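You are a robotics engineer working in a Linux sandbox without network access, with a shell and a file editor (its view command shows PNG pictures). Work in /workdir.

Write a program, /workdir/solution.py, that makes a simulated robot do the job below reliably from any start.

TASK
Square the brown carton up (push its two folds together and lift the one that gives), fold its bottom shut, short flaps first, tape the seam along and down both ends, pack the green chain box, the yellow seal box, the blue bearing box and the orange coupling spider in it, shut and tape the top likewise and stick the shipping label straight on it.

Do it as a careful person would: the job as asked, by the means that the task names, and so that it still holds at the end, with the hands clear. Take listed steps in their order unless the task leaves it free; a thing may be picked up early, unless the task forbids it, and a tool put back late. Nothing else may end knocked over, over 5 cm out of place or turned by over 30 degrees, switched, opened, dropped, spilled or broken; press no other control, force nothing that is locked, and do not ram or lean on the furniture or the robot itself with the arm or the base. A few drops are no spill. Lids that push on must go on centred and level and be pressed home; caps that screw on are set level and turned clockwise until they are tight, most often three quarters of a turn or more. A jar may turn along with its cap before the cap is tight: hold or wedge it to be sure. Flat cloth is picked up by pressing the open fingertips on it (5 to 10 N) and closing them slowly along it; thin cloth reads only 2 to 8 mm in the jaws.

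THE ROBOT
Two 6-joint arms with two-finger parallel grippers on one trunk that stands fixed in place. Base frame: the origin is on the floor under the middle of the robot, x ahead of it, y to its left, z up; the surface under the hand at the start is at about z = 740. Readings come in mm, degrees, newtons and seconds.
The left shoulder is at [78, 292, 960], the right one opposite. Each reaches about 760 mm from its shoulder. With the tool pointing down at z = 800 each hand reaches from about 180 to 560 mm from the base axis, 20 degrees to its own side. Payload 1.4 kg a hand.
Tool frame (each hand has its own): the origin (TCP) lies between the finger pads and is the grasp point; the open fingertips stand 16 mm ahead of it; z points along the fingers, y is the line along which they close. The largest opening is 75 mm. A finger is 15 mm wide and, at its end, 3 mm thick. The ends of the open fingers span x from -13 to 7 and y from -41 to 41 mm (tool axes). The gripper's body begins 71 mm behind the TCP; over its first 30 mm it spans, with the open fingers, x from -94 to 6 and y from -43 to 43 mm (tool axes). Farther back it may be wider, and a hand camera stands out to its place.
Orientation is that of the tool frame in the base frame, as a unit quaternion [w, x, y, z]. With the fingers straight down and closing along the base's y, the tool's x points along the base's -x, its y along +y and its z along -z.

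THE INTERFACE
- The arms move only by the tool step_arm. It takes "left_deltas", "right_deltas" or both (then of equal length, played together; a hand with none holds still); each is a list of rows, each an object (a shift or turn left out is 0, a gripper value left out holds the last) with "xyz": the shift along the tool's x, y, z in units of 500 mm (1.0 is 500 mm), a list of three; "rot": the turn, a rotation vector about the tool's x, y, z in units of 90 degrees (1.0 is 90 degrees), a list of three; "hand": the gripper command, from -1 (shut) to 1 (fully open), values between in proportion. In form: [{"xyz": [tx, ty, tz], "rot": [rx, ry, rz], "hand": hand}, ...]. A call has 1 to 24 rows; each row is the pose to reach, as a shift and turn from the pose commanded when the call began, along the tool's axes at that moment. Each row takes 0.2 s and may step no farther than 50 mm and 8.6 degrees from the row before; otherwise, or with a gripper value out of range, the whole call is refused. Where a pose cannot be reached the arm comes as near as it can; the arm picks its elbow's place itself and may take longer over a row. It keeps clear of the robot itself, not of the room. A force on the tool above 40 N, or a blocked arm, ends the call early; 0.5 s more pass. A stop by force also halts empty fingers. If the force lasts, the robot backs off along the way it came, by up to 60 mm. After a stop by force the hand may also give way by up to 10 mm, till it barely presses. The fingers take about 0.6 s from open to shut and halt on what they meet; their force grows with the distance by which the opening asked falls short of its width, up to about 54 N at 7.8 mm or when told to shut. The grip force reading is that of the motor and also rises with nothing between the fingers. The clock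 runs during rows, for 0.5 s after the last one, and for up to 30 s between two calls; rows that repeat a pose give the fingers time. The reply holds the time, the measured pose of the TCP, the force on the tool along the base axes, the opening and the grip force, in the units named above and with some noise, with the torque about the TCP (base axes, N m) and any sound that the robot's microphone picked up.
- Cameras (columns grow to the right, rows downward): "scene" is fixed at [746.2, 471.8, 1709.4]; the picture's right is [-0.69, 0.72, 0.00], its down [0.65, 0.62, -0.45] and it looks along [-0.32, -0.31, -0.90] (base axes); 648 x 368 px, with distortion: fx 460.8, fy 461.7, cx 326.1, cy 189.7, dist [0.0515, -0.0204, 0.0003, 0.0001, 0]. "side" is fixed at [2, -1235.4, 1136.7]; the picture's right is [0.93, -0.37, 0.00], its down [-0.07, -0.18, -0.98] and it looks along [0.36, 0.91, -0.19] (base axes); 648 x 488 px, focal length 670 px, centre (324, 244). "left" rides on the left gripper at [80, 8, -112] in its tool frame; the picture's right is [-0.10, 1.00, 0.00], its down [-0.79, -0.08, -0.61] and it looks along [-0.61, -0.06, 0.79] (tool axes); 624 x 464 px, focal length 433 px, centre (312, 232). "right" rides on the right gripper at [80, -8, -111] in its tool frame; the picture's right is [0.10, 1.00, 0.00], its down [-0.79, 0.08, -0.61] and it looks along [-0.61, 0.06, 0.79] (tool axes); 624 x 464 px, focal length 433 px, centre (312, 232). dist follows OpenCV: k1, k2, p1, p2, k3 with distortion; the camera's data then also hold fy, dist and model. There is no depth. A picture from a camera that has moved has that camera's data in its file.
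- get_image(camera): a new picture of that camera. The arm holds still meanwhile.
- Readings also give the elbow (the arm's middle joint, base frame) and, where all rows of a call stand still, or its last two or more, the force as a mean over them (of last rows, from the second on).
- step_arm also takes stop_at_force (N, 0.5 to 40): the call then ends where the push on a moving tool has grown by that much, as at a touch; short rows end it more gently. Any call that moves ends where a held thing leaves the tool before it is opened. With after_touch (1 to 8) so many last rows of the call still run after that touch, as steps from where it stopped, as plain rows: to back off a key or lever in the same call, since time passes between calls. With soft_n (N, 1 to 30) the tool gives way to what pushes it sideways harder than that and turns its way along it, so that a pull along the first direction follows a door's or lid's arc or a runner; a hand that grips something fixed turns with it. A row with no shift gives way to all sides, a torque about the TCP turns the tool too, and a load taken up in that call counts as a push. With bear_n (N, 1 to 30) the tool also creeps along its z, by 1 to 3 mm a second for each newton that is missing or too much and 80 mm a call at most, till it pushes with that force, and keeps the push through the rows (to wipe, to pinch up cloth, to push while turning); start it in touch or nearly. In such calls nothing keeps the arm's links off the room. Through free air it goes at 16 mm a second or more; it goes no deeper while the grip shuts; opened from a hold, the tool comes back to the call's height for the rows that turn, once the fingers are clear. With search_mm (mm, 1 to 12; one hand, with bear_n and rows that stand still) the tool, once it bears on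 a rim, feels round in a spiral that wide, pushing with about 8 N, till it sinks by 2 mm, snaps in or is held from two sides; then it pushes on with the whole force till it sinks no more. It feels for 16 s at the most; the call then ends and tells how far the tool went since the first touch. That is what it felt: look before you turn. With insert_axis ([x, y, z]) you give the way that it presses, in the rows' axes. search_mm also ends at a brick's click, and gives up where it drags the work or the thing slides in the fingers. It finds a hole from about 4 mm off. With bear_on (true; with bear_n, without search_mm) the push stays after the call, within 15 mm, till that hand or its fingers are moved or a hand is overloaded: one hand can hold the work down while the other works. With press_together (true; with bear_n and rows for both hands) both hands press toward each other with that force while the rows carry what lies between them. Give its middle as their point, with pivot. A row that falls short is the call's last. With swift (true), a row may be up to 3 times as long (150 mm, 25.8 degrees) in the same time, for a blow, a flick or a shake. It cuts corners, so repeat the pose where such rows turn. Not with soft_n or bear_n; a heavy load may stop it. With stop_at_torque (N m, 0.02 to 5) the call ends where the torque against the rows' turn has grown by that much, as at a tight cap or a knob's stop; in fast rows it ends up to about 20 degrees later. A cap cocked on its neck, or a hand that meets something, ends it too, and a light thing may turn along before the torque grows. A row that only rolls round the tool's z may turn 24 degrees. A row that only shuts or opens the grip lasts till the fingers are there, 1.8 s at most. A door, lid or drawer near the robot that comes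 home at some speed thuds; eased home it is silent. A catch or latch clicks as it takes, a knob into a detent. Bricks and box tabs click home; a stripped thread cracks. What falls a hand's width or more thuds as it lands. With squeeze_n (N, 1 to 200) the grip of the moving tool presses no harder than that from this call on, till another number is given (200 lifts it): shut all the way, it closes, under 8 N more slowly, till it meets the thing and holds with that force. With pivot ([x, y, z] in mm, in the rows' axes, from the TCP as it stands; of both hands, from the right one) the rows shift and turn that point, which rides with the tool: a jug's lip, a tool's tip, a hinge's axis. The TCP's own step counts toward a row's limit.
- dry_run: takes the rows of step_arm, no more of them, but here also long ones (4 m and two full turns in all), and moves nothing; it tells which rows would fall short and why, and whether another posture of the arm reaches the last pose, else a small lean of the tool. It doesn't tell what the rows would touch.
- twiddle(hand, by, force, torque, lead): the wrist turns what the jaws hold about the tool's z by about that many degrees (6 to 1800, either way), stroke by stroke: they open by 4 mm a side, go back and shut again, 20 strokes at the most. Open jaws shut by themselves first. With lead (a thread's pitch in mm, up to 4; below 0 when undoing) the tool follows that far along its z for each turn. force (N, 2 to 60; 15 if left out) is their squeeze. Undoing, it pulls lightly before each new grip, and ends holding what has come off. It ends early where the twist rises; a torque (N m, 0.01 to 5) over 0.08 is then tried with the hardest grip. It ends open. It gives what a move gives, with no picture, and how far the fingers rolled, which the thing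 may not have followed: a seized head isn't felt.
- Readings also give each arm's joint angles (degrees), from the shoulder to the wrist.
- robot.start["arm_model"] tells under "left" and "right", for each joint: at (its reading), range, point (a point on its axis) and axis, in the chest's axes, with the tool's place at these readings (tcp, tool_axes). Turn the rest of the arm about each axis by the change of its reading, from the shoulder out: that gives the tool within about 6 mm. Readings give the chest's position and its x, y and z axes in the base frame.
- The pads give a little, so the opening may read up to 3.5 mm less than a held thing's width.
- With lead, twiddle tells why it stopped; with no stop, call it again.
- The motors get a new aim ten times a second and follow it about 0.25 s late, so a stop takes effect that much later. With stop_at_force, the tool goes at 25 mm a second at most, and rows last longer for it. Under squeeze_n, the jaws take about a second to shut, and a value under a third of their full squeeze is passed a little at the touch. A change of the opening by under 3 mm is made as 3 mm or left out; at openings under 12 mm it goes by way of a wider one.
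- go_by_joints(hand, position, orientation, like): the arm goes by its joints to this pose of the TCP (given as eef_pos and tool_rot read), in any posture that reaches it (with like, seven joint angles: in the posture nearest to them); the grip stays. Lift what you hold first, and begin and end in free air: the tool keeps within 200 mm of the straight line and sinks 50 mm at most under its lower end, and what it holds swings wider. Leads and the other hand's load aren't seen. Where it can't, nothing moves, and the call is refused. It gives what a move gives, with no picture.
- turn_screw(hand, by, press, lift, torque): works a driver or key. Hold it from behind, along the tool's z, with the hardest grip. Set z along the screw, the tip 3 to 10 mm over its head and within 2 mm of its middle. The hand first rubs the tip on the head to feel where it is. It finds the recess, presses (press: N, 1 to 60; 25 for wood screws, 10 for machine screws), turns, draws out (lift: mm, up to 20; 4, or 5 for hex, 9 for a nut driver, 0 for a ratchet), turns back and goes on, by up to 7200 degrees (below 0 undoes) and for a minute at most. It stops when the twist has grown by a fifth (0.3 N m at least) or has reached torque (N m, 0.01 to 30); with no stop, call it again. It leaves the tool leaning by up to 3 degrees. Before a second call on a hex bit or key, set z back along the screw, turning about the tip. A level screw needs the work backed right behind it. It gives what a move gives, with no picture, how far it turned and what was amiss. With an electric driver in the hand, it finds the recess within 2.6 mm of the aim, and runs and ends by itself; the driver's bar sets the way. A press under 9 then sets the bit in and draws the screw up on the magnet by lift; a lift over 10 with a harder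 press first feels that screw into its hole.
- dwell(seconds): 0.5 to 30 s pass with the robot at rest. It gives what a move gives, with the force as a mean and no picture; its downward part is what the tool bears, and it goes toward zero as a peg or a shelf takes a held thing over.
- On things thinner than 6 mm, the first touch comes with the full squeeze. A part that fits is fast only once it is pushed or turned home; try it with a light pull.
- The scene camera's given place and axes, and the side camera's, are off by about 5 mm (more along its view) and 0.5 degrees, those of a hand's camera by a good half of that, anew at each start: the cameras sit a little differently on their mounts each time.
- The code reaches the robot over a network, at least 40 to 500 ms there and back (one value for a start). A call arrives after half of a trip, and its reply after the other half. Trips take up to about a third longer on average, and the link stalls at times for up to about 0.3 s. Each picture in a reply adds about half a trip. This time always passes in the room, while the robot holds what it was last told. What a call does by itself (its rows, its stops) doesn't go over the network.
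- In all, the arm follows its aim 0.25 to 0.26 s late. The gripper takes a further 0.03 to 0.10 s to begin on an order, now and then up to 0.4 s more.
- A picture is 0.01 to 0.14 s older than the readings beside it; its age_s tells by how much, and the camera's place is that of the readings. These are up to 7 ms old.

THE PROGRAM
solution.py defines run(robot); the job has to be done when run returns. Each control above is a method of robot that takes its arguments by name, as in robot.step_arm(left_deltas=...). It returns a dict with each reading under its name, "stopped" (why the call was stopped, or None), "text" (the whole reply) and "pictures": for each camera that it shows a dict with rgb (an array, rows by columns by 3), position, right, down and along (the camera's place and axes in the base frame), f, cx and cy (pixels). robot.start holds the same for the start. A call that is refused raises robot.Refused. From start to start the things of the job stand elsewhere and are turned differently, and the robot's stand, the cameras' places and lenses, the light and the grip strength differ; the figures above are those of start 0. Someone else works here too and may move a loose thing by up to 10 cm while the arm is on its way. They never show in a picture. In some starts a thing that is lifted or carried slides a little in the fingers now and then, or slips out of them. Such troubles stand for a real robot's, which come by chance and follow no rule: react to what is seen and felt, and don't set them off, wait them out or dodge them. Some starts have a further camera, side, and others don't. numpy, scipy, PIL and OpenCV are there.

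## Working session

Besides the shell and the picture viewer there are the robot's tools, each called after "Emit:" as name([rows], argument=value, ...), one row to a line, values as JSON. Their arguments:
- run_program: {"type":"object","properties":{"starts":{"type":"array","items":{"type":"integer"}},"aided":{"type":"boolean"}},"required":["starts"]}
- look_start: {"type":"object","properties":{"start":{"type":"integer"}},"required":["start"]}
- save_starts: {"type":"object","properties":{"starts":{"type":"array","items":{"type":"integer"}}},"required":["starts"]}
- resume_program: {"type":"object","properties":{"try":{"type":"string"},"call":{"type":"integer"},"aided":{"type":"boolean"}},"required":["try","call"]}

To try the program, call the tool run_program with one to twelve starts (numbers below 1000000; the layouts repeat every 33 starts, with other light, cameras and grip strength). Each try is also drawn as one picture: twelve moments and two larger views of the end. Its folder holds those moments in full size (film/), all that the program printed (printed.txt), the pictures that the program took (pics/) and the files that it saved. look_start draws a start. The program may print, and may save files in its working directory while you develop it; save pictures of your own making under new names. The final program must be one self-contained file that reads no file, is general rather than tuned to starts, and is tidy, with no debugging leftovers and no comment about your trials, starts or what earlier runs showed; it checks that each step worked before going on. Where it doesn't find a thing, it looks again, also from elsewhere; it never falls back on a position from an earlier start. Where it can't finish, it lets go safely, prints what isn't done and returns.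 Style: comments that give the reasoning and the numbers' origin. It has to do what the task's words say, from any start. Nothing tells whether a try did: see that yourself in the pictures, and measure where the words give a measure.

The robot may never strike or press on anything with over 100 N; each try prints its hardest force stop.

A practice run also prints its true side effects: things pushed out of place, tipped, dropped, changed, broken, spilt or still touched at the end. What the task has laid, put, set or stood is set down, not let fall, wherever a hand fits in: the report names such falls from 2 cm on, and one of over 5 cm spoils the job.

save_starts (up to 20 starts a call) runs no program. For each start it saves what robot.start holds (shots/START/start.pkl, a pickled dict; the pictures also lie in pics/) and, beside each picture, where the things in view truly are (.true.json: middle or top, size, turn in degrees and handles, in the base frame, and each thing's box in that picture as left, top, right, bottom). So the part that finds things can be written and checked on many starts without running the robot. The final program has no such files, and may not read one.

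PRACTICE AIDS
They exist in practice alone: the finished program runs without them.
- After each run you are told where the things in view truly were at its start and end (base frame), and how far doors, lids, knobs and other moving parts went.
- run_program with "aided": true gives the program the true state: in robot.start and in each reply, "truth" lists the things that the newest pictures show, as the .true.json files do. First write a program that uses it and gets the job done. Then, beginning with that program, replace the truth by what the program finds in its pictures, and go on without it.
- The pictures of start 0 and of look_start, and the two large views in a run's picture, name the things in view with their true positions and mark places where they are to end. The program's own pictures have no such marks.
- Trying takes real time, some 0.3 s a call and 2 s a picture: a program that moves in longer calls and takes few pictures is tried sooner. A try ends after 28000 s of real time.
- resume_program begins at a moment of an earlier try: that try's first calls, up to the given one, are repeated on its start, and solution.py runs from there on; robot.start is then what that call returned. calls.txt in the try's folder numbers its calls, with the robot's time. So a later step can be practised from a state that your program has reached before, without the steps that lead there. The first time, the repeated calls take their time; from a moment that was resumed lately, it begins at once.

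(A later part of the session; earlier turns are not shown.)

```bash
cd /workdir && cat src/h_carton.py src/i_square.py src/j_tip.py src/k_flaps.py
```

```text
# ------------------------------------------------------- squaring and turning

SEAM = 160.0     # the seam's heading for taping: the one at which the right wrist reaches the whole stroke


def match(shots, carton, span, swing, opened, flaps):
    """A copy of the carton fitted to the shots, and the share of its edges that they show."""
    seen = carton.moved(carton.pose)
    for shot in shots:
        shot.wobble[:] = 0
    search(shots, seen, span, range(-swing, swing + 1, 3), 3 + span / 70, 12)
    unknowns = [(seen.pose, vec(8, 8, 4)), (seen.opened, opened), (seen.flaps, flaps)]
    unknowns += [(shot.wobble, WOBBLE) for shot in shots]
    share = fit(shots, seen, unknowns, (16, 12, 8, 5, 3, 3))
    for k in np.flatnonzero(np.broadcast_to(flaps, 8) > 10):
        sweep(shots, seen, seen.flaps, k, np.arange(0, 110, 2.5))
        share = fit(shots, seen, unknowns, (5, 3))
    return share, seen


def watch(rig, carton, opened=0.0, flaps=0.0, otherwise=()):
    """Measure the carton's pose with the free hands' cameras, and with it its squareness and flaps, given these
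    spreads. If it is not seen at once, it is sought farther afield, and also lying as one of `otherwise`."""
    for span, swing, distance in ((24, 9, (300, 430)), (130, 36, (380, 500)), (220, 90, (420, 560))):
        shots = [look(rig, arm, carton.points(), distance, 40) for arm in rig.arms if not arm.held]
        share, seen = max((match(shots, guess, span, swing, opened, flaps) for guess in [carton, *otherwise * (span > 24)]),
                          key=lambda found: found[0])
        if share > 0.55:
            vars(carton).update(vars(seen))
            return shots
    raise Trouble('the carton is not seen as it should be')


def roomiest(rig, carton, options):
    """The hands' ways with the most room, each hand's taken from any of the options, and that room.
    15 degrees or mm are as good as more, and then the earlier option wins."""
    def room(ways):
        return min(15, *rig.room(ways, [carton]))

    own = [sorted(({arm: ways[arm]} for ways in options), key=room, reverse=True)[:3] for arm in options[0]]
    best = max(({**a, **b} for a in own[0] for b in own[-1]) if len(own) > 1 else own[0], key=room)
    return best, room(best)


def best_ways(rig, carton, options):
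    ways, room = roomiest(rig, carton, options)
    if room < -2:
        raise Trouble('there is no room to work on the carton')
    return ways


def bring(rig, aims):
    """Bring both hands to their aims through free air, in whichever order is free."""
    order = sorted(aims, key=lambda arm: rig.clearance(rig.other(arm), rig.other(arm).q,
                                                       partner=arm.ik(aims[arm].p, aims[arm].R)[0]), reverse=True)
    first, second = order[0], rig.other(order[0])
    if second not in aims or rig.clearance(second, second.q, partner=first.ik(aims[first].p, aims[first].R)[0]) < 15:
        rig.go(second, REST)
    for arm in order:
        rig.go(arm, aims[arm])


def part(ways, first, last=None):
    """One aim of each hand's way, or a stretch of them."""
    return {arm: way[first] if last is None else way[first:last] for arm, way in ways.items()}


def on_bench(point, R, height):
    """Where the shut fingertips are when their lowest corner is so high above the bench at this point."""
    return vec(*point[:2], TABLE + height + np.abs(R[2, :2]) @ (6, 3))


def sliding(rig, carton, goal, across, pitch):
    """Ways to slide the flat or the shut carton between the fingertips, set on it along the heading `across`."""
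    lengthwise, ways = abs(wrap(across - carton.pose[2], 180)) < 45, {}
    if carton.opened[0] < 45:
        half, level, roll, force = (LONG + SHORT) / 2 if lengthwise else HINGE[LONG] + FLAP, 1, 22, 3
    else:
        half, level, roll, force = SHORT / 2 + BOARD + 3, 62, 32, 6
    for arm in rig.arms:
        def aim(share, off, height, push=0):
            pose = carton.pose + (goal - carton.pose) * share
            line = across + pose[2] - carton.pose[2]
            out, R = heading(line) * arm.side, tool(line + 90, -pitch, roll * arm.side)
            return at_tip(on_bench(pose[:2] + out[:2] * (half + off), R, level + height), R, 0, -out * push)

        ways[arm] = ([aim(0, 16, 50), aim(0, 16, 11), aim(0, 14, 0), aim(0, 0, 0, force)]
                     + [aim(share, 0, 0, force) for share in np.linspace(0, 1, 7)[1:]] + [aim(1, 14, 1), aim(1, 20, 70)])
    return ways


def slide(rig, carton, goal, across):
    ways = best_ways(rig, carton, [sliding(rig, carton, goal, across, pitch) for pitch in (0, 12, 24, 36)])
    bring(rig, part(ways, 0))
    rig.move(part(ways, 1), 15)
    rig.settle(part(ways, 1))
    rig.move(part(ways, 2), 6)
    rig.settle(part(ways, 2), 1.0, 2)
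    rig.move(part(ways, 3), 6, hold=1)
    rig.move(part(ways, 4, -2), 14, hold=1)
    rig.move(part(ways, -2, 99), 12)
    carton.pose = goal
    watch(rig, carton)


def flat_goals(rig, carton):
    """Where the flat carton goes, step by step: it is turned by 45 degrees at a time, and only where its corners
    (219 mm from its middle) miss the card (420 mm behind the bench's edge)."""
    spot, yaw = rig.bench.spot, -90 + wrap(carton.pose[2] + 90)
    turning = vec(min(spot[0], rig.bench.front + 170), spot[1] + 40)
    return [vec(*turning, angle) for angle in (yaw, (yaw - 90) / 2)] * int(abs(yaw + 90) > 40) + [vec(spot[0], spot[1] + 40, -90)]


def clear_the_way(rig, carton):
    """Move the gun and the goods out of the reach of the carton and of the hands that work on it."""
    spot = rig.bench.spot
    keep_off = [Box(spot + (-20, 40, 0), (175, 305, 100))]
    poses = [carton.pose] + flat_goals(rig, carton)
    for a, b in zip(poses, poses[1:]):
        for pose in np.linspace(a, a + (b - a) * (1, 1, 0) + (0, 0, wrap(b[2] - a[2])), 4):
            keep_off.append(Box((*pose[:2], TABLE), (245 if len(poses) == 2 else 205, 145 if len(poses) == 2 else 190, 100), turn(Z * pose[2])))
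    gun, goods = rig.gun, [thing for thing in rig.things if thing.name in GOODS]
    if in_the_way(gun, keep_off):
        set_aside(rig, rig.right, gun, carrying_grasps(), keep_off, [TAPING_GRASP], carrying_grasps()[:8])
    rig.go(rig.right, REST, 75)
    for good in sorted(goods, key=lambda good: norm(good.point() - rig.left.base)):
        if in_the_way(good, keep_off):
            set_aside(rig, rig.left, good, good_grasps(good), keep_off, good_grasps(good, [15], [0]),
                      good_grasps(good, [-30, -15, 0], [0]))


def slide_flat(rig, carton):
    """Bring the flat carton to the work spot, its folds to the sides and its bottom flaps toward the robot."""
    watch(rig, carton)
    for _ in range(6):
        goals = flat_goals(rig, carton)
        goal = goals[0] if len(goals) == 1 or norm(goals[0][:2] - carton.pose[:2]) > 30 else goals[1]
        spin = wrap(goal[2] - carton.pose[2])
        if len(goals) == 1 and norm(goal[:2] - carton.pose[:2]) < 18 and abs(spin) < 6:
            return
        spin = np.clip(spin, -50, 50)
        across = 90 + wrap(carton.pose[2] + spin / 2, 90) - spin / 2
        slide(rig, carton, vec(*goal[:2], carton.pose[2] + spin), across)
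    raise Trouble('the flat carton could not be slid to the work spot')


def at_fold(arm, carton, point, force=None, tilt=42, pitch=0, opening=5):
    """Aim that sets the upper edge of the fingertips on a point of a fold; a flat face would lock the fold."""
    R = tool(carton.pose[2] - 90, -pitch, tilt * arm.side)
    opening = opening if arm.name == 'right' else 0
    return at_tip(point + (3 + opening / 2) * arm.side * R[:, 1], R, opening, force)


def fold_point(arm):
    return arm.tip - (3 + arm.opening / 2) * arm.side * arm.pose[1][:, 1]


def take_folds(rig, carton, tilt):
    """Bring the fingertips up against both folds. The push has a lever of only 3 mm there and must meet the hinge
    lines within 2 mm. They lie 3.4 and 8.6 mm high, so the tips slide in along the bench, the left ones shut
    and the right ones 5 mm apart: tilted, their upper edges then have just these heights."""
    def aims(gap, up, down=0, push=0):
        return {arm: at_fold(arm, carton, vec(*carton.pose[:2], levels[arm] + up) - along * arm.side * (half + gap),
                             along * arm.side * push - Z * down, tilt) for arm in rig.arms}

    along, half = carton.axes[:, 0], (LONG + SHORT * cos(carton.opened[0])) / 2
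    levels = {rig.left: TABLE + 6 * sin(tilt), rig.right: TABLE + 11 * sin(tilt)}
    best_ways(rig, carton, [{arm: [aim] for arm, aim in aims(18, 0).items()}])
    bring(rig, aims(18, 55))
    rig.move(aims(18, 10), 15)
    rig.settle(aims(18, 10))
    rig.move(aims(18, -2, 2.5), 5, hold=2)
    levels = {arm: fold_point(arm)[2] for arm in rig.arms}
    if carton.opened[0] > 4:
        levels[rig.right] += SHORT * (sin(carton.opened[0]) - sin(2)) + 2
    rig.move(aims(12, 0, 1.5), 5, hold=1)
    rig.move({arm: [aims(0, 0, 1.5, push)[arm] for push in (0, 6)] for arm in rig.arms}, 4, hold=1)


def push_folds(rig, carton, tilt):
    """Push the folds together and lift the right one. Returns the left fold's place if the carton opens."""
    left, right = rig.arms
    a, c = fold_point(left), fold_point(right)

    def push(rise, force):
        low = a + Z * 5 * (rise > 0)
        line = unit(vec(*c[:2], max(c[2], a[2] + 5 + rise)) - low)
        return {left: at_fold(left, carton, low, line * force, tilt),
                right: at_fold(right, carton, low + line * norm(c - a), -line * force, tilt)}

    # Lifted, the upper layer's weight no longer holds it shut, and it gives at 10 to 13 N; over 22 the tips slip.
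    for force in (7, 10, 13, 16):
        rig.move(push(28, force), 8, hold=2)
    before = norm(left.tip - right.tip)
    for force in (10, 19):
        rig.move(push(95, force), 8, hold=2)
        # Opened that far, the folds are 20 mm closer; far more means that a tip has slipped off.
        closer = before - norm(left.tip - right.tip)
        if closer > 11:
            return a if closer < 55 and fold_point(left)[2] < a[2] + 35 else None
    rig.move(push(95, 6), 12)
    rig.move(push(0, 4), 10)
    return None


def swing_open(rig, carton, a):
    """Lead the right fold round the lower corner till the carton leans over to the left as far as it goes (135
    degrees): from there it springs back to about square."""
    left, right = rig.arms
    along = carton.axes[:, 0]

    def corner(angle, reach=SHORT):
        return a + along * (LONG + reach * cos(angle)) + Z * reach * sin(angle)

    def lead(angle, push, press):
        force = unit(a - corner(angle)) * push + unit(corner(angle, 0) - corner(angle)) * press
        share = np.clip((angle - 45) / 45, 0, 1)
        return at_fold(right, carton, corner(angle, SHORT + 3 * share), force, 42 - 10 * share, 15 * share)

    def lean_on(angle, press, reach=SHORT + 4):
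        return at_fold(right, carton, corner(angle, reach), -Z * press - along * press / 9, 32, 15)

    stages = ((50, 7, 2), (60, 5, 3), (70, 4, 5), (80, 4, 7), (90, 3, 9))
    rig.move({left: [at_fold(left, carton, a + Z, along * push) for _, push, _ in stages],
              right: [lead(*stage) for stage in stages]}, 10, hold=1)
    rig.move({left: [at_fold(left, carton, a - along * 15 + Z * 4), at_fold(left, carton, a - along * 40 + Z * 90, tilt=25)],
              right: [lean_on(92, 10)] * 2}, 14)
    rig.go(left, REST, 75)
    rig.move({right: [lean_on(angle, 9) for angle in range(100, 141, 10)]}, 8)
    rig.wait(7)
    rig.move({right: [lean_on(angle, 3) for angle in range(130, 95, -10)]
              + [lean_on(90, 0, SHORT + 8), lean_on(82, 0, SHORT + 20), lean_on(80, 0, SHORT + 60)]}, 10)
    carton.pose[:2], carton.opened[0] = (a + along * LONG / 2)[:2], 88


def square_up(rig, carton):
    for tilt in (42, 47, 37, 42, 52):
        take_folds(rig, carton, tilt)
        a = push_folds(rig, carton, tilt)
        if a is not None:
            swing_open(rig, carton, a)
            watch(rig, carton, opened=8)
            return
        rig.move({arm: [at_fold(arm, carton, fold_point(arm) - carton.axes[:, 0] * arm.side * 15 + Z * up) for up in (0, 60)]
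                  for arm in rig.arms}, 12)
        carton.opened[0] = 6
        watch(rig, carton, opened=6)
        slide_flat(rig, carton)
    raise Trouble('the folds did not give')


def tipping(rig, carton, place, pitch, swing, roll, nearer):
    """Ways to take the carton between the shut fingertips by its left and right walls, turn it over by a quarter,
    near side up, and set it down at a place; and the carton as it then lies. Pressed at the walls' middles, it does
    not shear; `nearer` moves the tips from there toward the side that ends on top. The wrists turn it by `swing`
    degrees in the air, which is as far as they go, and then roll it the rest of the way over its lowest edge."""
    start, across = carton.middle, bearing(carton.wall(Y)[2])
    ahead, corners = heading(across - 90), carton.corners() - start
    edge = ahead * (corners @ ahead).max() + Z * (TABLE - start[2])

    def turned(angle):
        return turn(Z * (90 - across) * min(1, angle / swing)) @ turn(heading(across) * angle)

    def aim(arm, angle, rise, gap=0, force=0):
        _, wall, out = carton.wall(Y * arm.side)
        spin, share = turned(angle), min(1, angle / swing)
        foot = (1 - share) * (start + edge) + share * (place + turned(90) @ edge)
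        R = turned(min(angle, swing)) @ tool(across + 90, -pitch, roll * arm.side)
        point = vec(*foot[:2], TABLE + rise) + spin @ (wall - start - edge + out * (BOARD / 2 + gap) - ahead * nearer)
        return at_tip(point + 3 * arm.side * R[:, 1], R, 0, -spin @ out * force)

    ways = {arm: [aim(arm, 0, 0, 32), aim(arm, 0, 0, 14), aim(arm, 0, 0, 0, 1), aim(arm, 0, 0, 0, 8)]
            + [aim(arm, angle, 18, 0, 8) for angle in np.linspace(0, swing, 8)]
            + [aim(arm, angle, -3, 0, 8) for angle in np.linspace(swing, 90, 4)]
            + [aim(arm, 90, -1, 2), aim(arm, 90, 0, 15), aim(arm, 90, 0, 30)] for arm in rig.arms}
    return ways, Carton((*place[:2], 0), turned(90) @ carton.axes, carton.opened[0], carton.flaps)


def tip_over(rig, carton, places, nearer=0):
    """Turn the carton over by a quarter, to the first of these places that the hands reach with ease."""
    best = (-2, None, None)
    for place in places:
        for swing in (84, 74, 64):
            options = [tipping(rig, carton, place, pitch, swing, roll, nearer)
                       for roll in (38, 46) for pitch in (60, 70, 50, 80)]
            ways, room = roomiest(rig, carton, [ways for ways, _ in options])
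            if best[0] < 8 and room > best[0] + 2:
                best = room, ways, options[0][1]
        if best[0] >= 8:
            break
    _, ways, after = best
    if ways is None:
        raise Trouble('there is no room to turn the carton over')
    bring(rig, part(ways, 0))
    rig.move(part(ways, 1), 15)
    rig.settle(part(ways, 1), 2.5, 2)
    rig.move(part(ways, 2, 4), 8, hold=1)
    rig.move(part(ways, 4, -7), 14, hold=1)
    rig.move(part(ways, -7, -3), 6, hold=1)
    rig.move(part(ways, -3, 99), 10)
    before = carton.moved(after.pose + (0, 0, carton.pose[2]))
    carton.pose, carton.attitude = after.pose, after.attitude
    watch(rig, carton, opened=3, flaps=3 * (carton.flaps < 45), otherwise=[before])


def stand(rig, carton, bottom):
    """Tip the carton till its bottom faces up (1) or down (-1)."""
    for _ in range(6):
        if carton.axes[2, 2] * bottom > 0.9:
            return
        lying = abs(carton.axes[2, 2]) < 0.5
        # Its far side must stay clear of the card, and its near side on the bench.
        x = max(rig.bench.spot[0] - 20 * (not lying), rig.bench.front + 120)
        tip_over(rig, carton, [vec(x + dx, 20, TABLE) for dx in (0, -20)], 20 * (lying and bottom < 0))
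    raise Trouble('the carton could not be turned over')


def turning(rig, carton, place, spin, along, side, lean, shift):
    """The left hand's way to take the standing carton by a flap that runs along a heading, and slide and spin it."""
    start, (_, hinge, _) = carton.middle, carton.flap(heading(along + side))

    def aim(share, up, opening):
        tip = hinge - start + Z * (FLAP - 26 + up) + heading(along) * shift
        middle, turned = vec(*(start + (place - start) * share)[:2], start[2]), turn(Z * spin * share)
        return at_tip(middle + turned @ tip, turned @ tool(along, -lean), opening)

    return {rig.left: [aim(0, 60, 36), aim(0, 0, 36)] + [aim(share, 0, 0) for share in np.linspace(0, 1, 8)]
            + [aim(1, 0, 36), aim(1, 60, 36)]}


def turn_to(rig, carton, seam):
    """Bring the standing carton to the work spot, with its length along the heading `seam`."""
    place = rig.bench.spot
    for _ in range(4):
        was = carton.lengthwise(seam)
        spin = seam - was
        if abs(spin) < 7 and norm((place - carton.middle)[:2]) < 15:
            return
        ways = best_ways(rig, carton, [
            turning(rig, carton, place, spin, along, side, lean, shift) for along in was + vec(0, 180, 90, 270)
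            for shift in (20, -20, -50) for lean in (35, 45, 25) for side in (90, -90)
            if carton.flaps[carton.flap(heading(along + side))[0]] < 15])
        bring(rig, part(ways, 0))
        rig.settle(part(ways, 0), 2.5, 2)
        rig.move(part(ways, 1), 12)
        rig.grip(rig.left, 0, squeeze_n=18)
        rig.move(part(ways, 2, -2), 16, hold=1)
        rig.settle(part(ways, -3), 2.5, 1)
        rig.grip(rig.left, 36, squeeze_n=200)
        rig.move(part(ways, -1), 15)
        carton.pose = vec(*place[:2], carton.pose[2] + spin)
        watch(rig, carton, opened=3, flaps=upper_flaps(carton, 3, 0))
    raise Trouble('the carton could not be turned')


def upper_flaps(carton, long, short):
    """A value for each of the eight flaps: these for the upper ones, 0 for the lower."""
    return np.roll([long, short, long, short, 0, 0, 0, 0], 4 * int(carton.axes[2, 2] < 0))


def on_flap(hinge, inward, angle, reach, off=0.0):
    """A point on or off a flap's outer face, and the way to push there."""
    normal = inward * cos(angle) - Z * sin(angle)
    return hinge + (inward * sin(angle) + Z * cos(angle)) * reach - normal * (BOARD / 2 + off), normal


def creasing(arm, carton, overfold, pitch):
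    """One hand's way to fold a short flap. A crease springs back by over 60 degrees, so the inner finger leads the
    flap into the carton, the outer one goes down outside the wall, and the two pinch the crease."""
    k, hinge, inward = carton.flap(Y * arm.side)
    near = bearing(inward) - 90 * arm.side
    R, hinge = tool(near, -pitch), hinge + heading(near) * 15
    jaws, depth = 64, 28

    def lead(angle, off=0, force=5):
        point, normal = on_flap(hinge, inward, angle, 52, off)
        return at_tip(point - inward * (jaws / 2 + 3), R, jaws, normal * force)

    def pinch(opening, outside):
        return at_tip(hinge - Z * depth + inward * (opening / 2 - outside), R, opening, -Z * 4)

    first = max(0, carton.flaps[k] - 15)
    shut = BOARD + (BOARD + depth * sin(180 - overfold)) / cos(180 - overfold) - 2.5
    above, away = (at_tip(hinge + Z * 110 + inward * inside, tool(near, -pitch - 14), jaws) for inside in (-55, 16))
    return ([above if first < 30 else away, lead(first, 24 if first < 30 else 10, 0), lead(first, 6, 1)]
            + [lead(angle) for angle in np.linspace(first + 10, 100, 7)]
            + [pinch(jaws, 16), pinch(40, 7), pinch(shut, 2), pinch(40, 7), pinch(jaws, 16), lead(100, 0, 3), lead(75, 10, 0), away])


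def fold_short_flaps(rig, carton):
    """Fold both short flaps till they stay level: below 85 degrees they would jam the long ones."""
    overfold = {arm: 157 for arm in rig.arms}
    for _ in range(4):
        ways = best_ways(rig, carton, [{arm: creasing(arm, carton, overfold[arm], pitch) for arm in rig.arms}
                                       for pitch in (17, 22)])
        bring(rig, part(ways, 0))
        rig.move(part(ways, 1), 15)
        rig.settle(part(ways, 1), 2.0, 2)
        rig.move(part(ways, 2, -7), 9, hold=1)
        rig.move(part(ways, -7, -5), 4, hold=8, squeeze_n=200)
        rig.move(part(ways, -5, 99), 10)
        numbers = {arm: carton.flap(Y * arm.side)[0] for arm in rig.arms}
        carton.flaps[list(numbers.values())] = 88
        watch(rig, carton, opened=3, flaps=upper_flaps(carton, 3, 12))
        if all(carton.flaps[k] > 84.5 for k in numbers.values()):
            return
        for arm, k in numbers.items():
            overfold[arm] = np.clip(overfold[arm] + 91 - carton.flaps[k], 130, 172)
    raise Trouble('the short flaps do not stay folded')


def fold_long_flap(rig, carton, arm):
    """Push a long flap shut while the other hand backs the light carton at the wall just opposite. The flap takes
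    up to 9 N, and the tip slides on it unless the push is square to it. So the hand goes in small steps, each from
    the angle reached and with the force that it took."""
    seam, back = carton.lengthwise(SEAM), rig.other(arm)
    _, hinge, inward = carton.flap(heading(seam - 90 * arm.side))

    def aims(tools, angle, force=0, off=0, up=0, slid=0):
        point, normal = on_flap(hinge + Z * up + inward * slid, inward, angle, np.interp(angle, (30, 80), (58, 48)), off + 2)
        wall = hinge + inward * (SHORT + 1.5 * BOARD + 2 + off + slid * (off > 0)) + Z * (up - 16)
        return {arm: at_tip(point, tools[arm], 0, normal * force),
                back: at_tip(wall, tools[back], 0, -inward * force * max(0.15, cos(angle)))}

    def ways(pitch, roll):
        tools = {hand: tool(seam, -pitch, roll * hand.side) for hand in rig.arms}
        stages = [aims(tools, 0, 0, 30, 30), aims(tools, 0, 0, 14)] + [aims(tools, angle, 7) for angle in (0, 45, 90)]
        return {hand: [stage[hand] for stage in stages] for hand in rig.arms}

    way = best_ways(rig, carton, [ways(pitch, roll) for pitch in (30, 40, 20) for roll in (42, 36, 50)])
    tools = {hand: way[hand][0].R for hand in rig.arms}
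    bring(rig, part(way, 0))
    rig.move(part(way, 1), 12)
    rig.settle(part(way, 1), 2.0, 2)
    angle, force, slid = 0, 2.0, 0
    for _ in range(32):
        goal = min(90, angle + np.interp(angle, (25, 50), (6, 12)))
        rig.move(aims(tools, goal, force, slid=slid), 6)
        slid = (back.tip - hinge) @ inward - (SHORT + 1.5 * BOARD + 2)
        inside, high = (arm.tip - hinge) @ inward - slid, (arm.tip - hinge)[2]
        angle = math.degrees(math.atan2(inside, high)) + 3
        if angle > 84 or not 25 < math.hypot(inside, high) < FLAP + 4:
            break
        force = np.clip(force + 0.25 * (goal - angle), 2, 13)
    if angle > 84:
        rig.move(aims(tools, 92, 9, slid=slid), 6, hold=8)
    stages = [aims(tools, angle * 0.75, 2, slid=slid), aims(tools, angle * 0.5, 0, 8, slid=slid),
              aims(tools, angle * 0.4, 0, 40, 25)]
    rig.move({hand: [stage[hand] for stage in stages] for hand in rig.arms}, 10)
    carton.pose[:2] += inward[:2] * slid


def fold_long_flaps(rig, carton):
    """Crease both long flaps. They spring back to about 52 degrees, from where one hand can shut both."""
    for _ in range(5):
        flaps = {arm: carton.flap(heading(SEAM - 90 * arm.side))[0] for arm in rig.arms}
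        left = [arm for arm, k in flaps.items() if carton.flaps[k] < 43]
        if not left:
            return
        for arm in left:
            fold_long_flap(rig, carton, arm)
            carton.flaps[flaps[arm]] = 52
        watch(rig, carton, opened=3, flaps=upper_flaps(carton, 12, 0))
    raise Trouble('the long flaps do not fold')
```

```bash
cd /workdir && cat src/m_pack.py src/n_label.py src/o_job.py src/z_dev.py dev/all.py dev/s10.py dev/lg.sh dev/build.sh
```

```text
# ------------------------------------------------------------------- packing

# The hand, 190 mm long and 125 wide, fits into the carton only at its middle, and its wrist motor clears the flaps
# only while the fingers are rolled away from the robot. So the first good is pushed aside, and the others are
# stacked beside it, out of the short flaps' sweep. Each berth is the height of what the good lies on, the hand's
# lean and roll, the fingertips' place along the carton, and how far from its middle the good is held.
BERTHS = dict(zip(GOODS, ((0, 12, 12, 21, 0), (0, 15, 14, 27, 20), (30, 6, 14, 11, 9), (50, 0, 14, 1, 0))))
FLOOR, RIM = TABLE + 2 * BOARD + 1, TABLE + BOARD + 2 * HINGE[LONG] + FLAP


def packing_heading(rig):
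    """The carton's heading for packing: nearly square to the left arm, so that its wrist motor points across."""
    return bearing(rig.bench.spot - rig.left.base) + 81


def in_carton(rig, carton, ahead, outward, z, lean, roll, opening=None):
    towards = carton.lengthwise(packing_heading(rig))
    tip = vec(*carton.pose[:2], z) + heading(towards) * ahead + heading(towards - 90) * outward
    return at_tip(tip, tool(towards, lean, -roll), opening)


def packing_grasps(good):
    """Grasps that leave a good nearly level in its berth, the best first."""
    _, lean, _, _, ahead = BERTHS[good.name]
    return good_grasps(good, [lean + more for more in (0, -5, 5, -10, 10, -15, -20)], [0], ahead)


def look_in(rig, carton):
    """Measure the open carton from above. Returns for each good whose colour shows in it how far outward it reaches."""
    towards = carton.lengthwise(packing_heading(rig))
    shot = look(rig, rig.left, patch(carton.middle + Z * 80, (LONG / 2, SHORT / 2), towards, 3), (230, 320), 77)
    share, seen = match([shot], carton, 24, 9, 0, upper_flaps(carton, 1.5, 1.5))
    if share > 0.5:
        vars(carton).update(vars(seen))
    else:
        watch(rig, carton, flaps=upper_flaps(carton, 3, 3))
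        rig.go(rig.right, REST)
    plan, found = Plan(carton.pose[:2] - 130, carton.pose[:2] + 130, 3.0), {}
    ahead, inward = np.moveaxis((plan.xy - carton.pose[:2]) @ turn(Z * towards)[:2, :2], -1, 0)
    for name, (colour, _, _, height) in GOODS.items():
        cells = plan.share([shot], FLOOR + BERTHS[name][0] + height, COLOURS[colour]) * rectangle(LONG, SHORT)(ahead, inward) > 0
        # 40 cells are a quarter of the smallest good.
        if cells.sum() > 40:
            found[name] = np.percentile(-inward[cells], 95)
    return found


def stow(rig, carton, good):
    """Lower the held good into its berth. Rolled with the hand, it comes down on its edge."""
    arm, (base, lean, roll, ahead, _) = rig.left, BERTHS[good.name]
    _, _, width, height = GOODS[good.name]
    rest = FLOOR + base + (height - 12) * cos(roll) + width / 2 * sin(roll)
    above, low, at = (in_carton(rig, carton, ahead, 70 * sin(roll), z, lean, roll) for z in (RIM + 50, rest + 15, rest - 2))
    rig.go(arm, above)
    rig.settle({arm: above}, 2.0, 2)
    rig.move({arm: low}, 12)
    rig.settle({arm: low}, 2.0, 2)
    rig.move({arm: at}, 4, hold=1)
    rig.release(arm)
    rig.grip(arm, good.kind.width + 10, squeeze_n=200)
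    rig.move({arm: [Aim(at.p - at.R[:, 2] * 16, at.R), in_carton(rig, carton, ahead, 70 * sin(roll), rest + 40, lean, roll), above]}, 12)


def push_aside(rig, carton, good):
    """Push the first good against the near wall with the shut fingertips."""
    arm, (_, lean, _, ahead, _) = rig.left, BERTHS[good.name]
    way = [in_carton(rig, carton, ahead, outward, z, lean, roll, 0) for outward, z, roll in (
        (30, RIM + 30, 20), (35, FLOOR + 60, 22), (57, FLOOR + 36, 26), (57, FLOOR + 14, 26), (18, FLOOR + 14, 15),
        (-21, FLOOR + 14, 4), (-8, FLOOR + 20, 6), (10, FLOOR + 60, 12), (15, RIM + 30, 14))]
    rig.go(arm, way[0])
    rig.move({arm: way[1:3]}, 12)
    rig.settle({arm: way[2]}, 2.0, 2)
    rig.move({arm: way[3:6]}, 7, hold=2)
    rig.move({arm: way[6:]}, 12)


def pack_good(rig, carton, good):
    arm, keep_off = rig.left, [Box(carton.middle, (190, 190, 100))]
    for _ in range(7):
        grasps = [grasp for grasp in packing_grasps(good) if ease(rig, arm, good, good.pose[None], grasp)[0] > 6]
        try:
            if not grasps:
                set_aside(rig, arm, good, good_grasps(good), keep_off, packing_grasps(good)[:6], packing_grasps(good))
                continue
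            if not pick(rig, arm, good, grasps[0]):
                continue
            stow(rig, carton, good)
        except Slipped:
            rig.shift({arm: Z * max(40, RIM + 40 - arm.tip[2])}, 12)
        found = look_in(rig, carton)
        if good.name in found:
            rig.things.remove(good)
            return found[good.name]
        find(rig, arm, good)
    raise Trouble(f'the {good.name} could not be packed')


def pack(rig, carton):
    turn_to(rig, carton, packing_heading(rig))
    rig.go(rig.right, REST)
    look_in(rig, carton)
    for good in [thing for thing in rig.things if thing.name in GOODS]:
        outward = pack_good(rig, carton, good)
        for _ in range(3):
            if good.name == next(iter(BERTHS)) and outward > -12:
                push_aside(rig, carton, good)
                outward = look_in(rig, carton).get(good.name, -50)


# ----------------------------------------------------------------- labelling

PINCH = 14.0    # how much of the label's free end, which overhangs the feeder by 22 mm, is taken


def label_place(carton):
    """Where the label's middle goes, on a long flap as the card shows it, and the heading along which it is laid."""
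    ahead = carton.lengthwise(30)
    return carton.middle + Z * (HINGE[LONG] + BOARD) + heading(ahead - 90) * 30, ahead


class Pinched:
    """The label in the right fingers. They point along it and `dip` degrees down, close on its faces, and have the
    camera on one `side`. `slip` holds how far it sits too far ahead and to the left, its turn, and its droop."""

    def __init__(self, arm, side, dip):
        self.arm, self.level = arm, tool(-90 * side, 0, (90 - dip) * side)
        self.slip = vec(0, 0, 0, dip + 11)

    @property
    def axes(self):
        """Its axes in the tool's."""
        return self.level.T @ turn(Y * self.slip[3]) @ turn(Z * self.slip[2])

    def points(self, count=3):
        """A grid over it, in the tool's axes."""
        middle = vec(LABEL_LENGTH / 2 - PINCH + self.slip[0], self.slip[1], 0)
        return FINGERTIP + patch(middle, (LABEL_LENGTH / 2, LABEL_WIDTH / 2), 0, count) @ self.axes.T

    def blocks(self):
        p, R = self.arm.pose
        return [(p + R @ self.points().mean(0), R @ self.axes, (LABEL_LENGTH / 2, LABEL_WIDTH / 2, 0.2))]

    def peeling(self, feeder):
        """The way to the label's free end, and up with it at 55 degrees."""
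        free = LABEL_LENGTH - PINCH
        path = ((-40, 25, 34), (-24, 0, 34), (0, 0, 34), (free * (1 - cos(55)), free * sin(55), 0), (60, free + 45, 0))
        return [at_tip(feeder.point(PINCH - LABEL_LENGTH / 2 + x, 0, LABEL_HEIGHT + z), feeder.axes @ self.level, opening)
                for x, z, opening in path]

    def laying(self, carton):
        """The way that sets the label's far end on the carton, swings the rest down round it, and draws the opened
        fingers back. They stop 12 degrees short of flat, as lower down they would kink the label."""
        (middle, ahead), free = label_place(carton), LABEL_LENGTH - PINCH + self.slip[0]
        R = turn(Z * ahead) @ turn(Y * self.slip[3]) @ self.axes.T
        # Bowed as it is, the label ends up 9 mm short of where a straight one would.
        far = middle + turn(Z * ahead) @ vec(LABEL_LENGTH / 2 + 9, -self.slip[1], 0)
        path = [(self.slip[3], 0, 35, 0)] + [(angle, 0, 0, 0) for angle in np.linspace(self.slip[3], 12, 5)]
        path += [(12, 12, 0, 12), (12, 30, 4, 12), (12, 50, 20, 12)]
        return [at_tip(far - heading(ahead) * (free * cos(angle) + back) + Z * (free * sin(angle) + up), R, opening)
                for angle, back, up, opening in path]

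    def measure(self, rig):
        """Look with the other hand how it hangs. False if the fingers are empty."""
        p, R = self.arm.pose
        points = p + self.points(7) @ R.T
        for _ in range(3):
            shot = look(rig, rig.other(self.arm), points, (260, 360), 55, facing=R @ self.axes[:, 2])
            shot.hiding = [part[:-len(self.arm.load)] for part in shot.hiding]
            pixels = project(shot.camera, points[shot.shows(points, shot.camera)])[0]
            if len(pixels) > 20 and COLOURS['white'](*shot.sample(shot.hues, pixels[None])[0].T).mean() > 0.25:
                break
        else:
            return False
        planned = self.slip.copy()
        for k, span in ((1, 16), (0, 14), (2, 24), (1, 8)):
            sweep([shot], self, self.slip, k, self.slip[k] + np.arange(-span, span + 1, 2.0))
        if fit([shot], self, [(self.slip, vec(6, 6, 6, 4)), (shot.wobble, WOBBLE)], (10, 6, 4, 3), 4.0) < 0.5:
            self.slip[:] = planned
        return True


def dabbing(rig, carton, middle, ahead, places):
    """The left hand's way to press the label on, place by place. A wipe would drag the light carton along."""
    def way(R):
        tips = [middle + turn(Z * ahead) @ vec(u, v, 0) for u, v in places]
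        dabs = [at_tip(tip + Z * up, R, 0, -Z * force) for tip in tips for up, force in ((13, 0), (0, 7), (0, 7), (13, 0))]
        return {rig.left: [at_tip(tips[0] + Z * 45, R, 0), *dabs, at_tip(tips[-1] + Z * 45, R, 0)]}

    return best_ways(rig, carton, [way(tool(180, -pitch, roll)) for roll in (20, 35) for pitch in (25, 35, 15)])[rig.left]


def peel(rig, carton, feeder):
    """Take the label off the feeder and hold it over the carton, which is first turned to suit the grasp."""
    arm = rig.right
    rig.go(rig.left, REST)
    find(rig, arm, feeder)
    held = max((Pinched(arm, side, dip) for dip in (38, 46) for side in (1, -1)),
               key=lambda held: min(9, *rig.room({arm: held.peeling(feeder)}, [feeder])))
    for _ in range(3):
        was = carton.lengthwise(30)
        spin = max((0, 30, 45, 60, -30), key=lambda spin: min(15, *rig.room(
            {arm: held.laying(carton.moved(carton.pose + (0, 0, spin)))}, [carton])))
        if spin == 0:
            break
        slide(rig, carton, vec(*rig.bench.spot[:2], carton.pose[2] + spin), was + 90)
        rig.go(rig.left, REST)
        find(rig, arm, feeder)
    way = held.peeling(feeder)
    rig.go(arm, way[0])
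    for aim, step in ((way[1], 10), (way[2], 6)):
        rig.move({arm: aim}, step)
        rig.settle({arm: aim}, 1.5, 2)
    rig.grip(arm, 0, squeeze_n=20)
    rig.move({arm: way[3:]}, 6)
    arm.load = np.column_stack([held.points(), np.full(9, 12)])
    rig.go(arm, held.laying(carton)[0])
    rig.settle({arm: held.laying(carton)[0]})
    return held


def lay(rig, carton, held):
    """Lay the label down. The left hand holds its far end while the right one lets go."""
    left, right = rig.arms
    way, dabs = held.laying(carton), dabbing(rig, carton, *label_place(carton), [(40, 0)])
    rig.move({right: way[0]}, 10)
    rig.settle({right: way[0]})
    rig.move({right: way[1:6]}, 6, hold=1)
    rig.release(right)
    rig.go(left, dabs[0])
    rig.move({left: dabs[1]}, 12)
    rig.settle({left: dabs[1]}, 2.0, 2)
    rig.move({left: dabs[2]}, 6, hold=2)
    rig.grip(right, 12, squeeze_n=200)
    rig.move({right: way[6:]}, 5, hold=1)
    rig.go(right, REST)
    rig.move({left: dabs[4:]}, 10)


def press_on(rig, carton, middle, ahead, places):
    dabs = dabbing(rig, carton, middle, ahead, places)
    rig.go(rig.left, dabs[0])
    rig.move({rig.left: dabs[1]}, 12)
    rig.settle({rig.left: dabs[1]}, 2.0, 2)
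    rig.move({rig.left: dabs[2:]}, 7)


def stuck_label(rig, carton):
    """The label as it is seen on the carton, or None."""
    (middle, ahead), label = label_place(carton), Thing('label')
    plan = Plan(middle[:2] - 180, middle[:2] + 180, 3.0)
    for _ in range(3):
        label.pose[:] = *middle[:2], ahead
        shot = look(rig, rig.left, patch(middle, (90, 60), ahead), (240, 340), 55)
        fit([shot], carton, [(shot.wobble, 3 * WOBBLE)], (10, 6, 4))
        if label.spot([shot], plan, norm(plan.xy - middle[:2]) < 60) > 0.3 and label.pin([shot]) > 0.52:
            return label
    return None


def stick_label(rig, carton):
    for _ in range(3):
        held = peel(rig, carton, rig.feeder)
        if held.measure(rig):
            break
        rig.release(rig.right)
    else:
        raise Trouble('the label does not come off the feeder')
    lay(rig, carton, held)
    middle, ahead = label_place(carton)
    press_on(rig, carton, middle, ahead, [(u, 0) for u in (42, 53, *range(31, -58, -11))])
    label = stuck_label(rig, carton)
    if label is None:
        raise Trouble('the label is not seen on the carton')
    press_on(rig, carton, vec(*label.pose[:2], middle[2]), label.pose[2],
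             [(u * side, 24 * side) for side in (1, -1) for u in range(-50, 51, 20)])
    skew = abs(wrap(label.pose[2] - ahead, 180))
    if skew > 8:
        rig.doubts.append(f'the label is {skew:.0f} degrees askew')


# ------------------------------------------------------------------- the job

def put_gun_back(rig, carton):
    """Return the gun to where it first lay, or as near to it as the carton leaves room."""
    arm, gun = rig.right, rig.gun
    rig.go(rig.left, REST)
    grasps = carrying_grasps()
    homes = gun.home + vec(*((x, y, 0) for y in (0, -15, -30) for x in (0, -15, 15)))
    rooms = np.array([np.minimum(ease(rig, arm, gun, homes, grasp), 6) for grasp in grasps])
    best = rooms.max(0).argmax()
    grasps = [grasp for grasp, room in zip(grasps, rooms[:, best]) if room > rooms.max() - 4]
    for _ in range(6):
        find(rig, arm, gun)
        if norm(gun.pose[:2] - gun.home[:2]) < 40 and abs(wrap(gun.pose[2] - gun.home[2])) < 15:
            return
        both = usable(rig, arm, gun, grasps)
        if not both:
            set_aside(rig, arm, gun, carrying_grasps(), [], grasps)
        elif pick(rig, arm, gun, both[0]):
            put(rig, arm, homes[best])
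    raise Trouble('the tape gun could not be put back')


def closing(end):
    return [(f'turn the carton for its {end} short flaps', lambda rig, carton: turn_to(rig, carton, 90)),
            (f'fold the {end} short flaps', fold_short_flaps),
            (f'turn the carton for its {end} long flaps', lambda rig, carton: turn_to(rig, carton, SEAM)),
            (f'fold the {end} long flaps', fold_long_flaps),
            (f'tape the {end} seam', tape_seam)]


JOB = [('clear the work spot', clear_the_way),
       ('slide the flat carton to it', slide_flat),
       ('square the carton up', square_up),
       ('stand it bottom up', lambda rig, carton: stand(rig, carton, 1)),
       *closing('bottom'),
       ('stand it on its bottom', lambda rig, carton: stand(rig, carton, -1)),
       ('pack the goods', pack),
       *closing('top'),
       ('stick the label on', stick_label),
       ('put the tape gun back', put_gun_back)]


def withdraw(rig):
    """Lift both hands off the work, set down what they carry where it was taken, and bring them to rest."""
    rig.relax(*rig.arms)
    for arm in rig.arms:
        try:
            rig.shift({arm: Z * np.clip(RIM + 40 - arm.tip[2], 0, 160)}, 12)
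            if arm.held:
                put(rig, arm, arm.held.pose.copy())
        except Trouble as trouble:
            print(f'While letting go: {trouble}.')
    for arm in rig.arms:
        try:
            rig.go(arm, REST)
        except Trouble as trouble:
            print(f'While letting go: {trouble}.')


def attempt(rig, step):
    """Do a step. Each one starts from what is seen, so after trouble it can be begun anew."""
    for tries_left in (2, 1, 0):
        try:
            if tries_left < 2:
                withdraw(rig)
                watch(rig, rig.carton, opened=3, flaps=upper_flaps(rig.carton, 12, 12) * (rig.carton.axes[2, 2] ** 2 > 0.5))
            return step(rig, rig.carton)
        except Trouble as trouble:
            if not tries_left:
                raise
            print(f'Trying again: {trouble}.')


def run(robot):
    rig, to_do = Rig(robot), list(JOB)
    try:
        survey(rig)
        while to_do:
            attempt(rig, to_do[0][1])
            to_do.pop(0)
    except (Trouble, robot.Refused) as trouble:
        print(f'Stopped: {trouble}. Not done: ' + '; '.join(name for name, _ in to_do) + '.')
    withdraw(rig)
    for doubt in rig.doubts:
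        print(f'Not confirmed: {doubt}.')

import pickle,os,io,time,traceback
np.set_printoptions(precision=1,suppress=True,linewidth=200)
LOG=open('log.txt','w'); T0=time.time()
def P(*a): print(*a,file=LOG,flush=True)
class Counted:
    def __init__(s,r,n=0): s._r=r; s.n=n; s.start=r.start; s.Refused=r.Refused; s.truth={t['name']:t for t in r.start.get('truth',[])}; s.fresh=dict(s.truth); s.t=r.start.get('time_s',0)
    def __getattr__(s,k):
        f=getattr(s._r,k)
        def g(**a):
            s.n+=1; r=f(**a); T={t['name']:t for t in r.get('truth',[])}
            if k!='get_image' and 'left_eef_pos' in r:
                s.t=r['time_s']
                ex={k_[:40]:v for k_,v in r.items() if not k_.startswith(('left_','right_','chest','left joints','right joints','hardest','stops so')) and k_ not in('arm_model','time_s','text','pictures','truth','stopped')}
                who='/'.join(fr.name for fr in traceback.extract_stack()[:-1] if fr.name not in('run','play','g','<module>','<listcomp>') and 'solution' in fr.filename)[-60:]
                with open('trace.txt','a') as f_: print(s.n,round(r['time_s']),who,*[f"{h[0].upper()}{np.round(r[h+'_eef_pos']).astype(int)} F{np.round(r[h+'_force']).astype(int)} g{r[h+'_grip_width']:.0f}" for h in('left','right')],r.get('stopped') or '',ex or '',file=f_)
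                if r.get('stopped') or (ex and not(list(ex)==['heard'] and set(ex['heard'].split(', '))<={'rip','snap'})): P(' !',s.n,who[-40:],(r.get('stopped') or '')[:70],str(ex or '')[:130])
            s.truth.update(T); s.fresh=dict(s.fresh,**T) if k=='get_image' else T
            return r
        return g
class Pk(pickle.Pickler):
    def persistent_id(s,o):
        if isinstance(o,Counted): return 'ROBOT'
        if isinstance(o,type) and o.__name__ in('Rig','Arm','Box','Thing','Carton','Bench','Grasp','Aim','Shot') : return o.__name__
def dump(o,f):
    with open(f,'wb') as f: Pk(f).dump(o)
def load(f,robot=None):
    u=pickle.Unpickler(open(f,'rb')); u.persistent_load=lambda k: robot if k=='ROBOT' else globals()[k]; return u.load()
def mark(rig,name):
    rig.wait(0.5); rep,rig.reply=rig.reply,{}; dump((rig.robot.n,rig,rig.robot.truth),name+'.pkl'); rig.reply=rep
    P('MARK',name,rig.robot.n,'t=%.0f real=%.0f'%(rig.robot.t,time.time()-T0))
_snap=snap
def snap(rig,arm):
    s=_snap(rig,arm)
    with open('shots.pkl','ab') as f: pickle.dump((rig.robot.n,arm.name,s.reading,cv2.imencode('.jpg',s.rgb,[1,97])[1],s.hiding),f)
    return s
def spy(name,show):
    f=globals()[name]
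    def g(*a,**k):
        r=f(*a,**k); P('  ',name,a[0].robot.n if isinstance(a[0],Rig) else '',show(r,*a,**k)); return r
    globals()[name]=g
def tr(rig,name):
    t=rig.robot.truth.get({'tape gun':'red tape gun','label feeder':'shipping label'}.get(name,name)); 
    return (np.round(t.get('centre',t.get('top'))).astype(int).tolist(),t['yaw']) if t else ''
def angles(rig):
    return ' '.join(''.join(w[0] for w in n.split()[2:])+f"={t['now']:.0f}" for n,t in sorted(rig.robot.truth.items()) if 'now' in t and 'carton' in n and (abs(t['now'])>2.5) and ('flap' in n or 'left wall' in n))
_fit=fit; SHARE=[0]
def fit(*a,**k): SHARE[0]=_fit(*a,**k); return SHARE[0]
spy('sight',lambda r,rig,t,s:f'{t.name[:6]} {r} {SHARE[0]:.2f} {t.pose} {tr(rig,t.name)}')
spy('pick',lambda r,rig,a,t,g:f'{t.name[:6]} {r} g{a.opening:.0f}')
spy('put',lambda r,rig,a,p:f'{p}')
spy('watch',lambda r,rig,c,*a,**k:f'{SHARE[0]:.2f} {c.pose} op{c.opened} {np.round(c.flaps).astype(int) if c.flaps.any() else ""} | {angles(rig)}')
FROM=None; UNTIL=None
def run(robot):
    r=Counted(robot)
    try:
        if FROM:
            r.n,rig,T=load('/workdir/runs/'+FROM+'.pkl',r); r.truth=dict(T,**r.truth); rig.reply={}
        else: rig=Rig(r)
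        main(rig)
    except Exception:
        P(traceback.format_exc()[-700:])
        try: mark(rig,'crash')
        except Exception: pass
def steps(rig,*L):
    for f in L:
        f(rig,*rig.things[-1:]); mark(rig,f.__name__)
def verbose(show):
    """log a line after every play()"""
    f=Rig.play
    def g(rig,*a,**k):
        r=f(rig,*a,**k); who=[fr.name for fr in traceback.extract_stack()[:-1] if 'solution' in fr.filename and fr.name not in('move','g','shift','grip')][-1]
        if who not in('go',): P('   ',rig.robot.n,who,show(rig))
        return r
    Rig.play=g
def peek(rig,cam='scene'):
    rig.robot.get_image(camera=cam); c=rig.robot.truth.get('brown carton',{}); return f"{np.round(c.get('centre',0)).astype(int)} {angles(rig)}"
def gunlog():
    f=Stroke.roll
    def roll(s,*a,**k):
        rig=s.rig; n=len(rig.heard); e=f(s,*a,**k); r=s.held.point(ROLLER)-s.carton.middle-Z*(HINGE[LONG]+BOARD)
        P('     roll',rig.robot.n,np.round(a[-1]).astype(int).tolist(),np.round([r@s.along,r@heading(s.seam-90),r[2]]).astype(int).tolist(),round(e),*rig.heard[n:])
        return e
    Stroke.roll=roll
_measure=InHand.measure
def measure(s,rig,*a):
    r=_measure(s,rig,*a); P('   measure',rig.robot.n,r,'%.2f'%SHARE[0],s.slip); return r
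InHand.measure=measure
spy('bare_stretches',lambda r,*a:r)
spy('roomiest',lambda r,*a:round(r[1])) if 0 else 0
spy('look_in',lambda r,*a:{k[:4]:round(v) for k,v in r.items()})
spy('draw_near',lambda r,rig,a,t,g:t.name)
spy('push_folds',lambda r,rig,c,t:f'tilt {t} {r}')
spy('stuck_label',lambda r,rig,c:f'{SHARE[0]:.2f} {r and r.pose} {label_place(c)} {tr(rig,"label feeder")}')
_pm=Pinched.measure
def pm(s,rig):
    r=_pm(s,rig); P('   pinched',rig.robot.n,r,'%.2f'%SHARE[0],s.slip,tr(rig,'label feeder')); return r
Pinched.measure=pm
_run=Stroke.run
def srun(s):
    rig=s.rig; f=s.roll; L=[]
    def roll(*a,**k):
        n=len(rig.heard); e=f(*a,**k); r=s.held.point(ROLLER)-s.carton.middle-Z*(HINGE[LONG]+BOARD); h=' '.join(rig.heard[n:])
        L.append('%d/%d/%d'%(r@s.along,r@heading(s.seam-90),r[2])+'*'*h.count('rip')+'S'*h.count('snap')); return e
    s.roll=roll
    try: _run(s)
    finally: P('   stroke',rig.robot.n,*L[3:14]); P('         ',*L[14:])
Stroke.run=srun
print=lambda *a,_p=print,**k: _p(*a,**k) if 'file' in k else (_p(*a),P('PRINT',*a))
def main(rig):
    if not FROM: survey(rig); rig.k=0; P(vars(rig.bench),rig.carton.pose); mark(rig,'k0')
    if rig.carton is None: rig.gun,rig.feeder,*_,rig.carton=rig.things
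    while rig.k<(UNTIL or len(JOB)):
        P('##',rig.k,JOB[rig.k][0]); attempt(rig,JOB[rig.k][1]); rig.k+=1; mark(rig,f'k{rig.k}')
    withdraw(rig); P('DONE',rig.doubts,peek(rig))
FROM='053_start17/long'
_main=main
def main(rig):
    rig.carton=None; rig.doubts=[]; rig.k=15
    for t in rig.things: t.home=None
    rig.things[0].home=vec(522,-230,-2)
    _main(rig)
#!/bin/bash
d=$(ls -d /workdir/runs/* | tail -1); n=$(basename $d | cut -c1-3)
for d in /workdir/runs/${n}_*; do echo "== $(basename $d)"; grep -v '^  File\|^    [~^]\|^    [a-z]' $d/log.txt | tail -n ${1:-60} | cut -c1-${2:-190}; done
#!/bin/bash
# dev/build.sh [dev file]  -> solution.py ; without argument builds the final program
cd /workdir
if [ -n "$1" ]; then cat src/[a-y]_*.py src/z_dev.py "$@" > solution.py; else cat src/[a-y]_*.py > solution.py; fi
python3 -m py_compile solution.py
```

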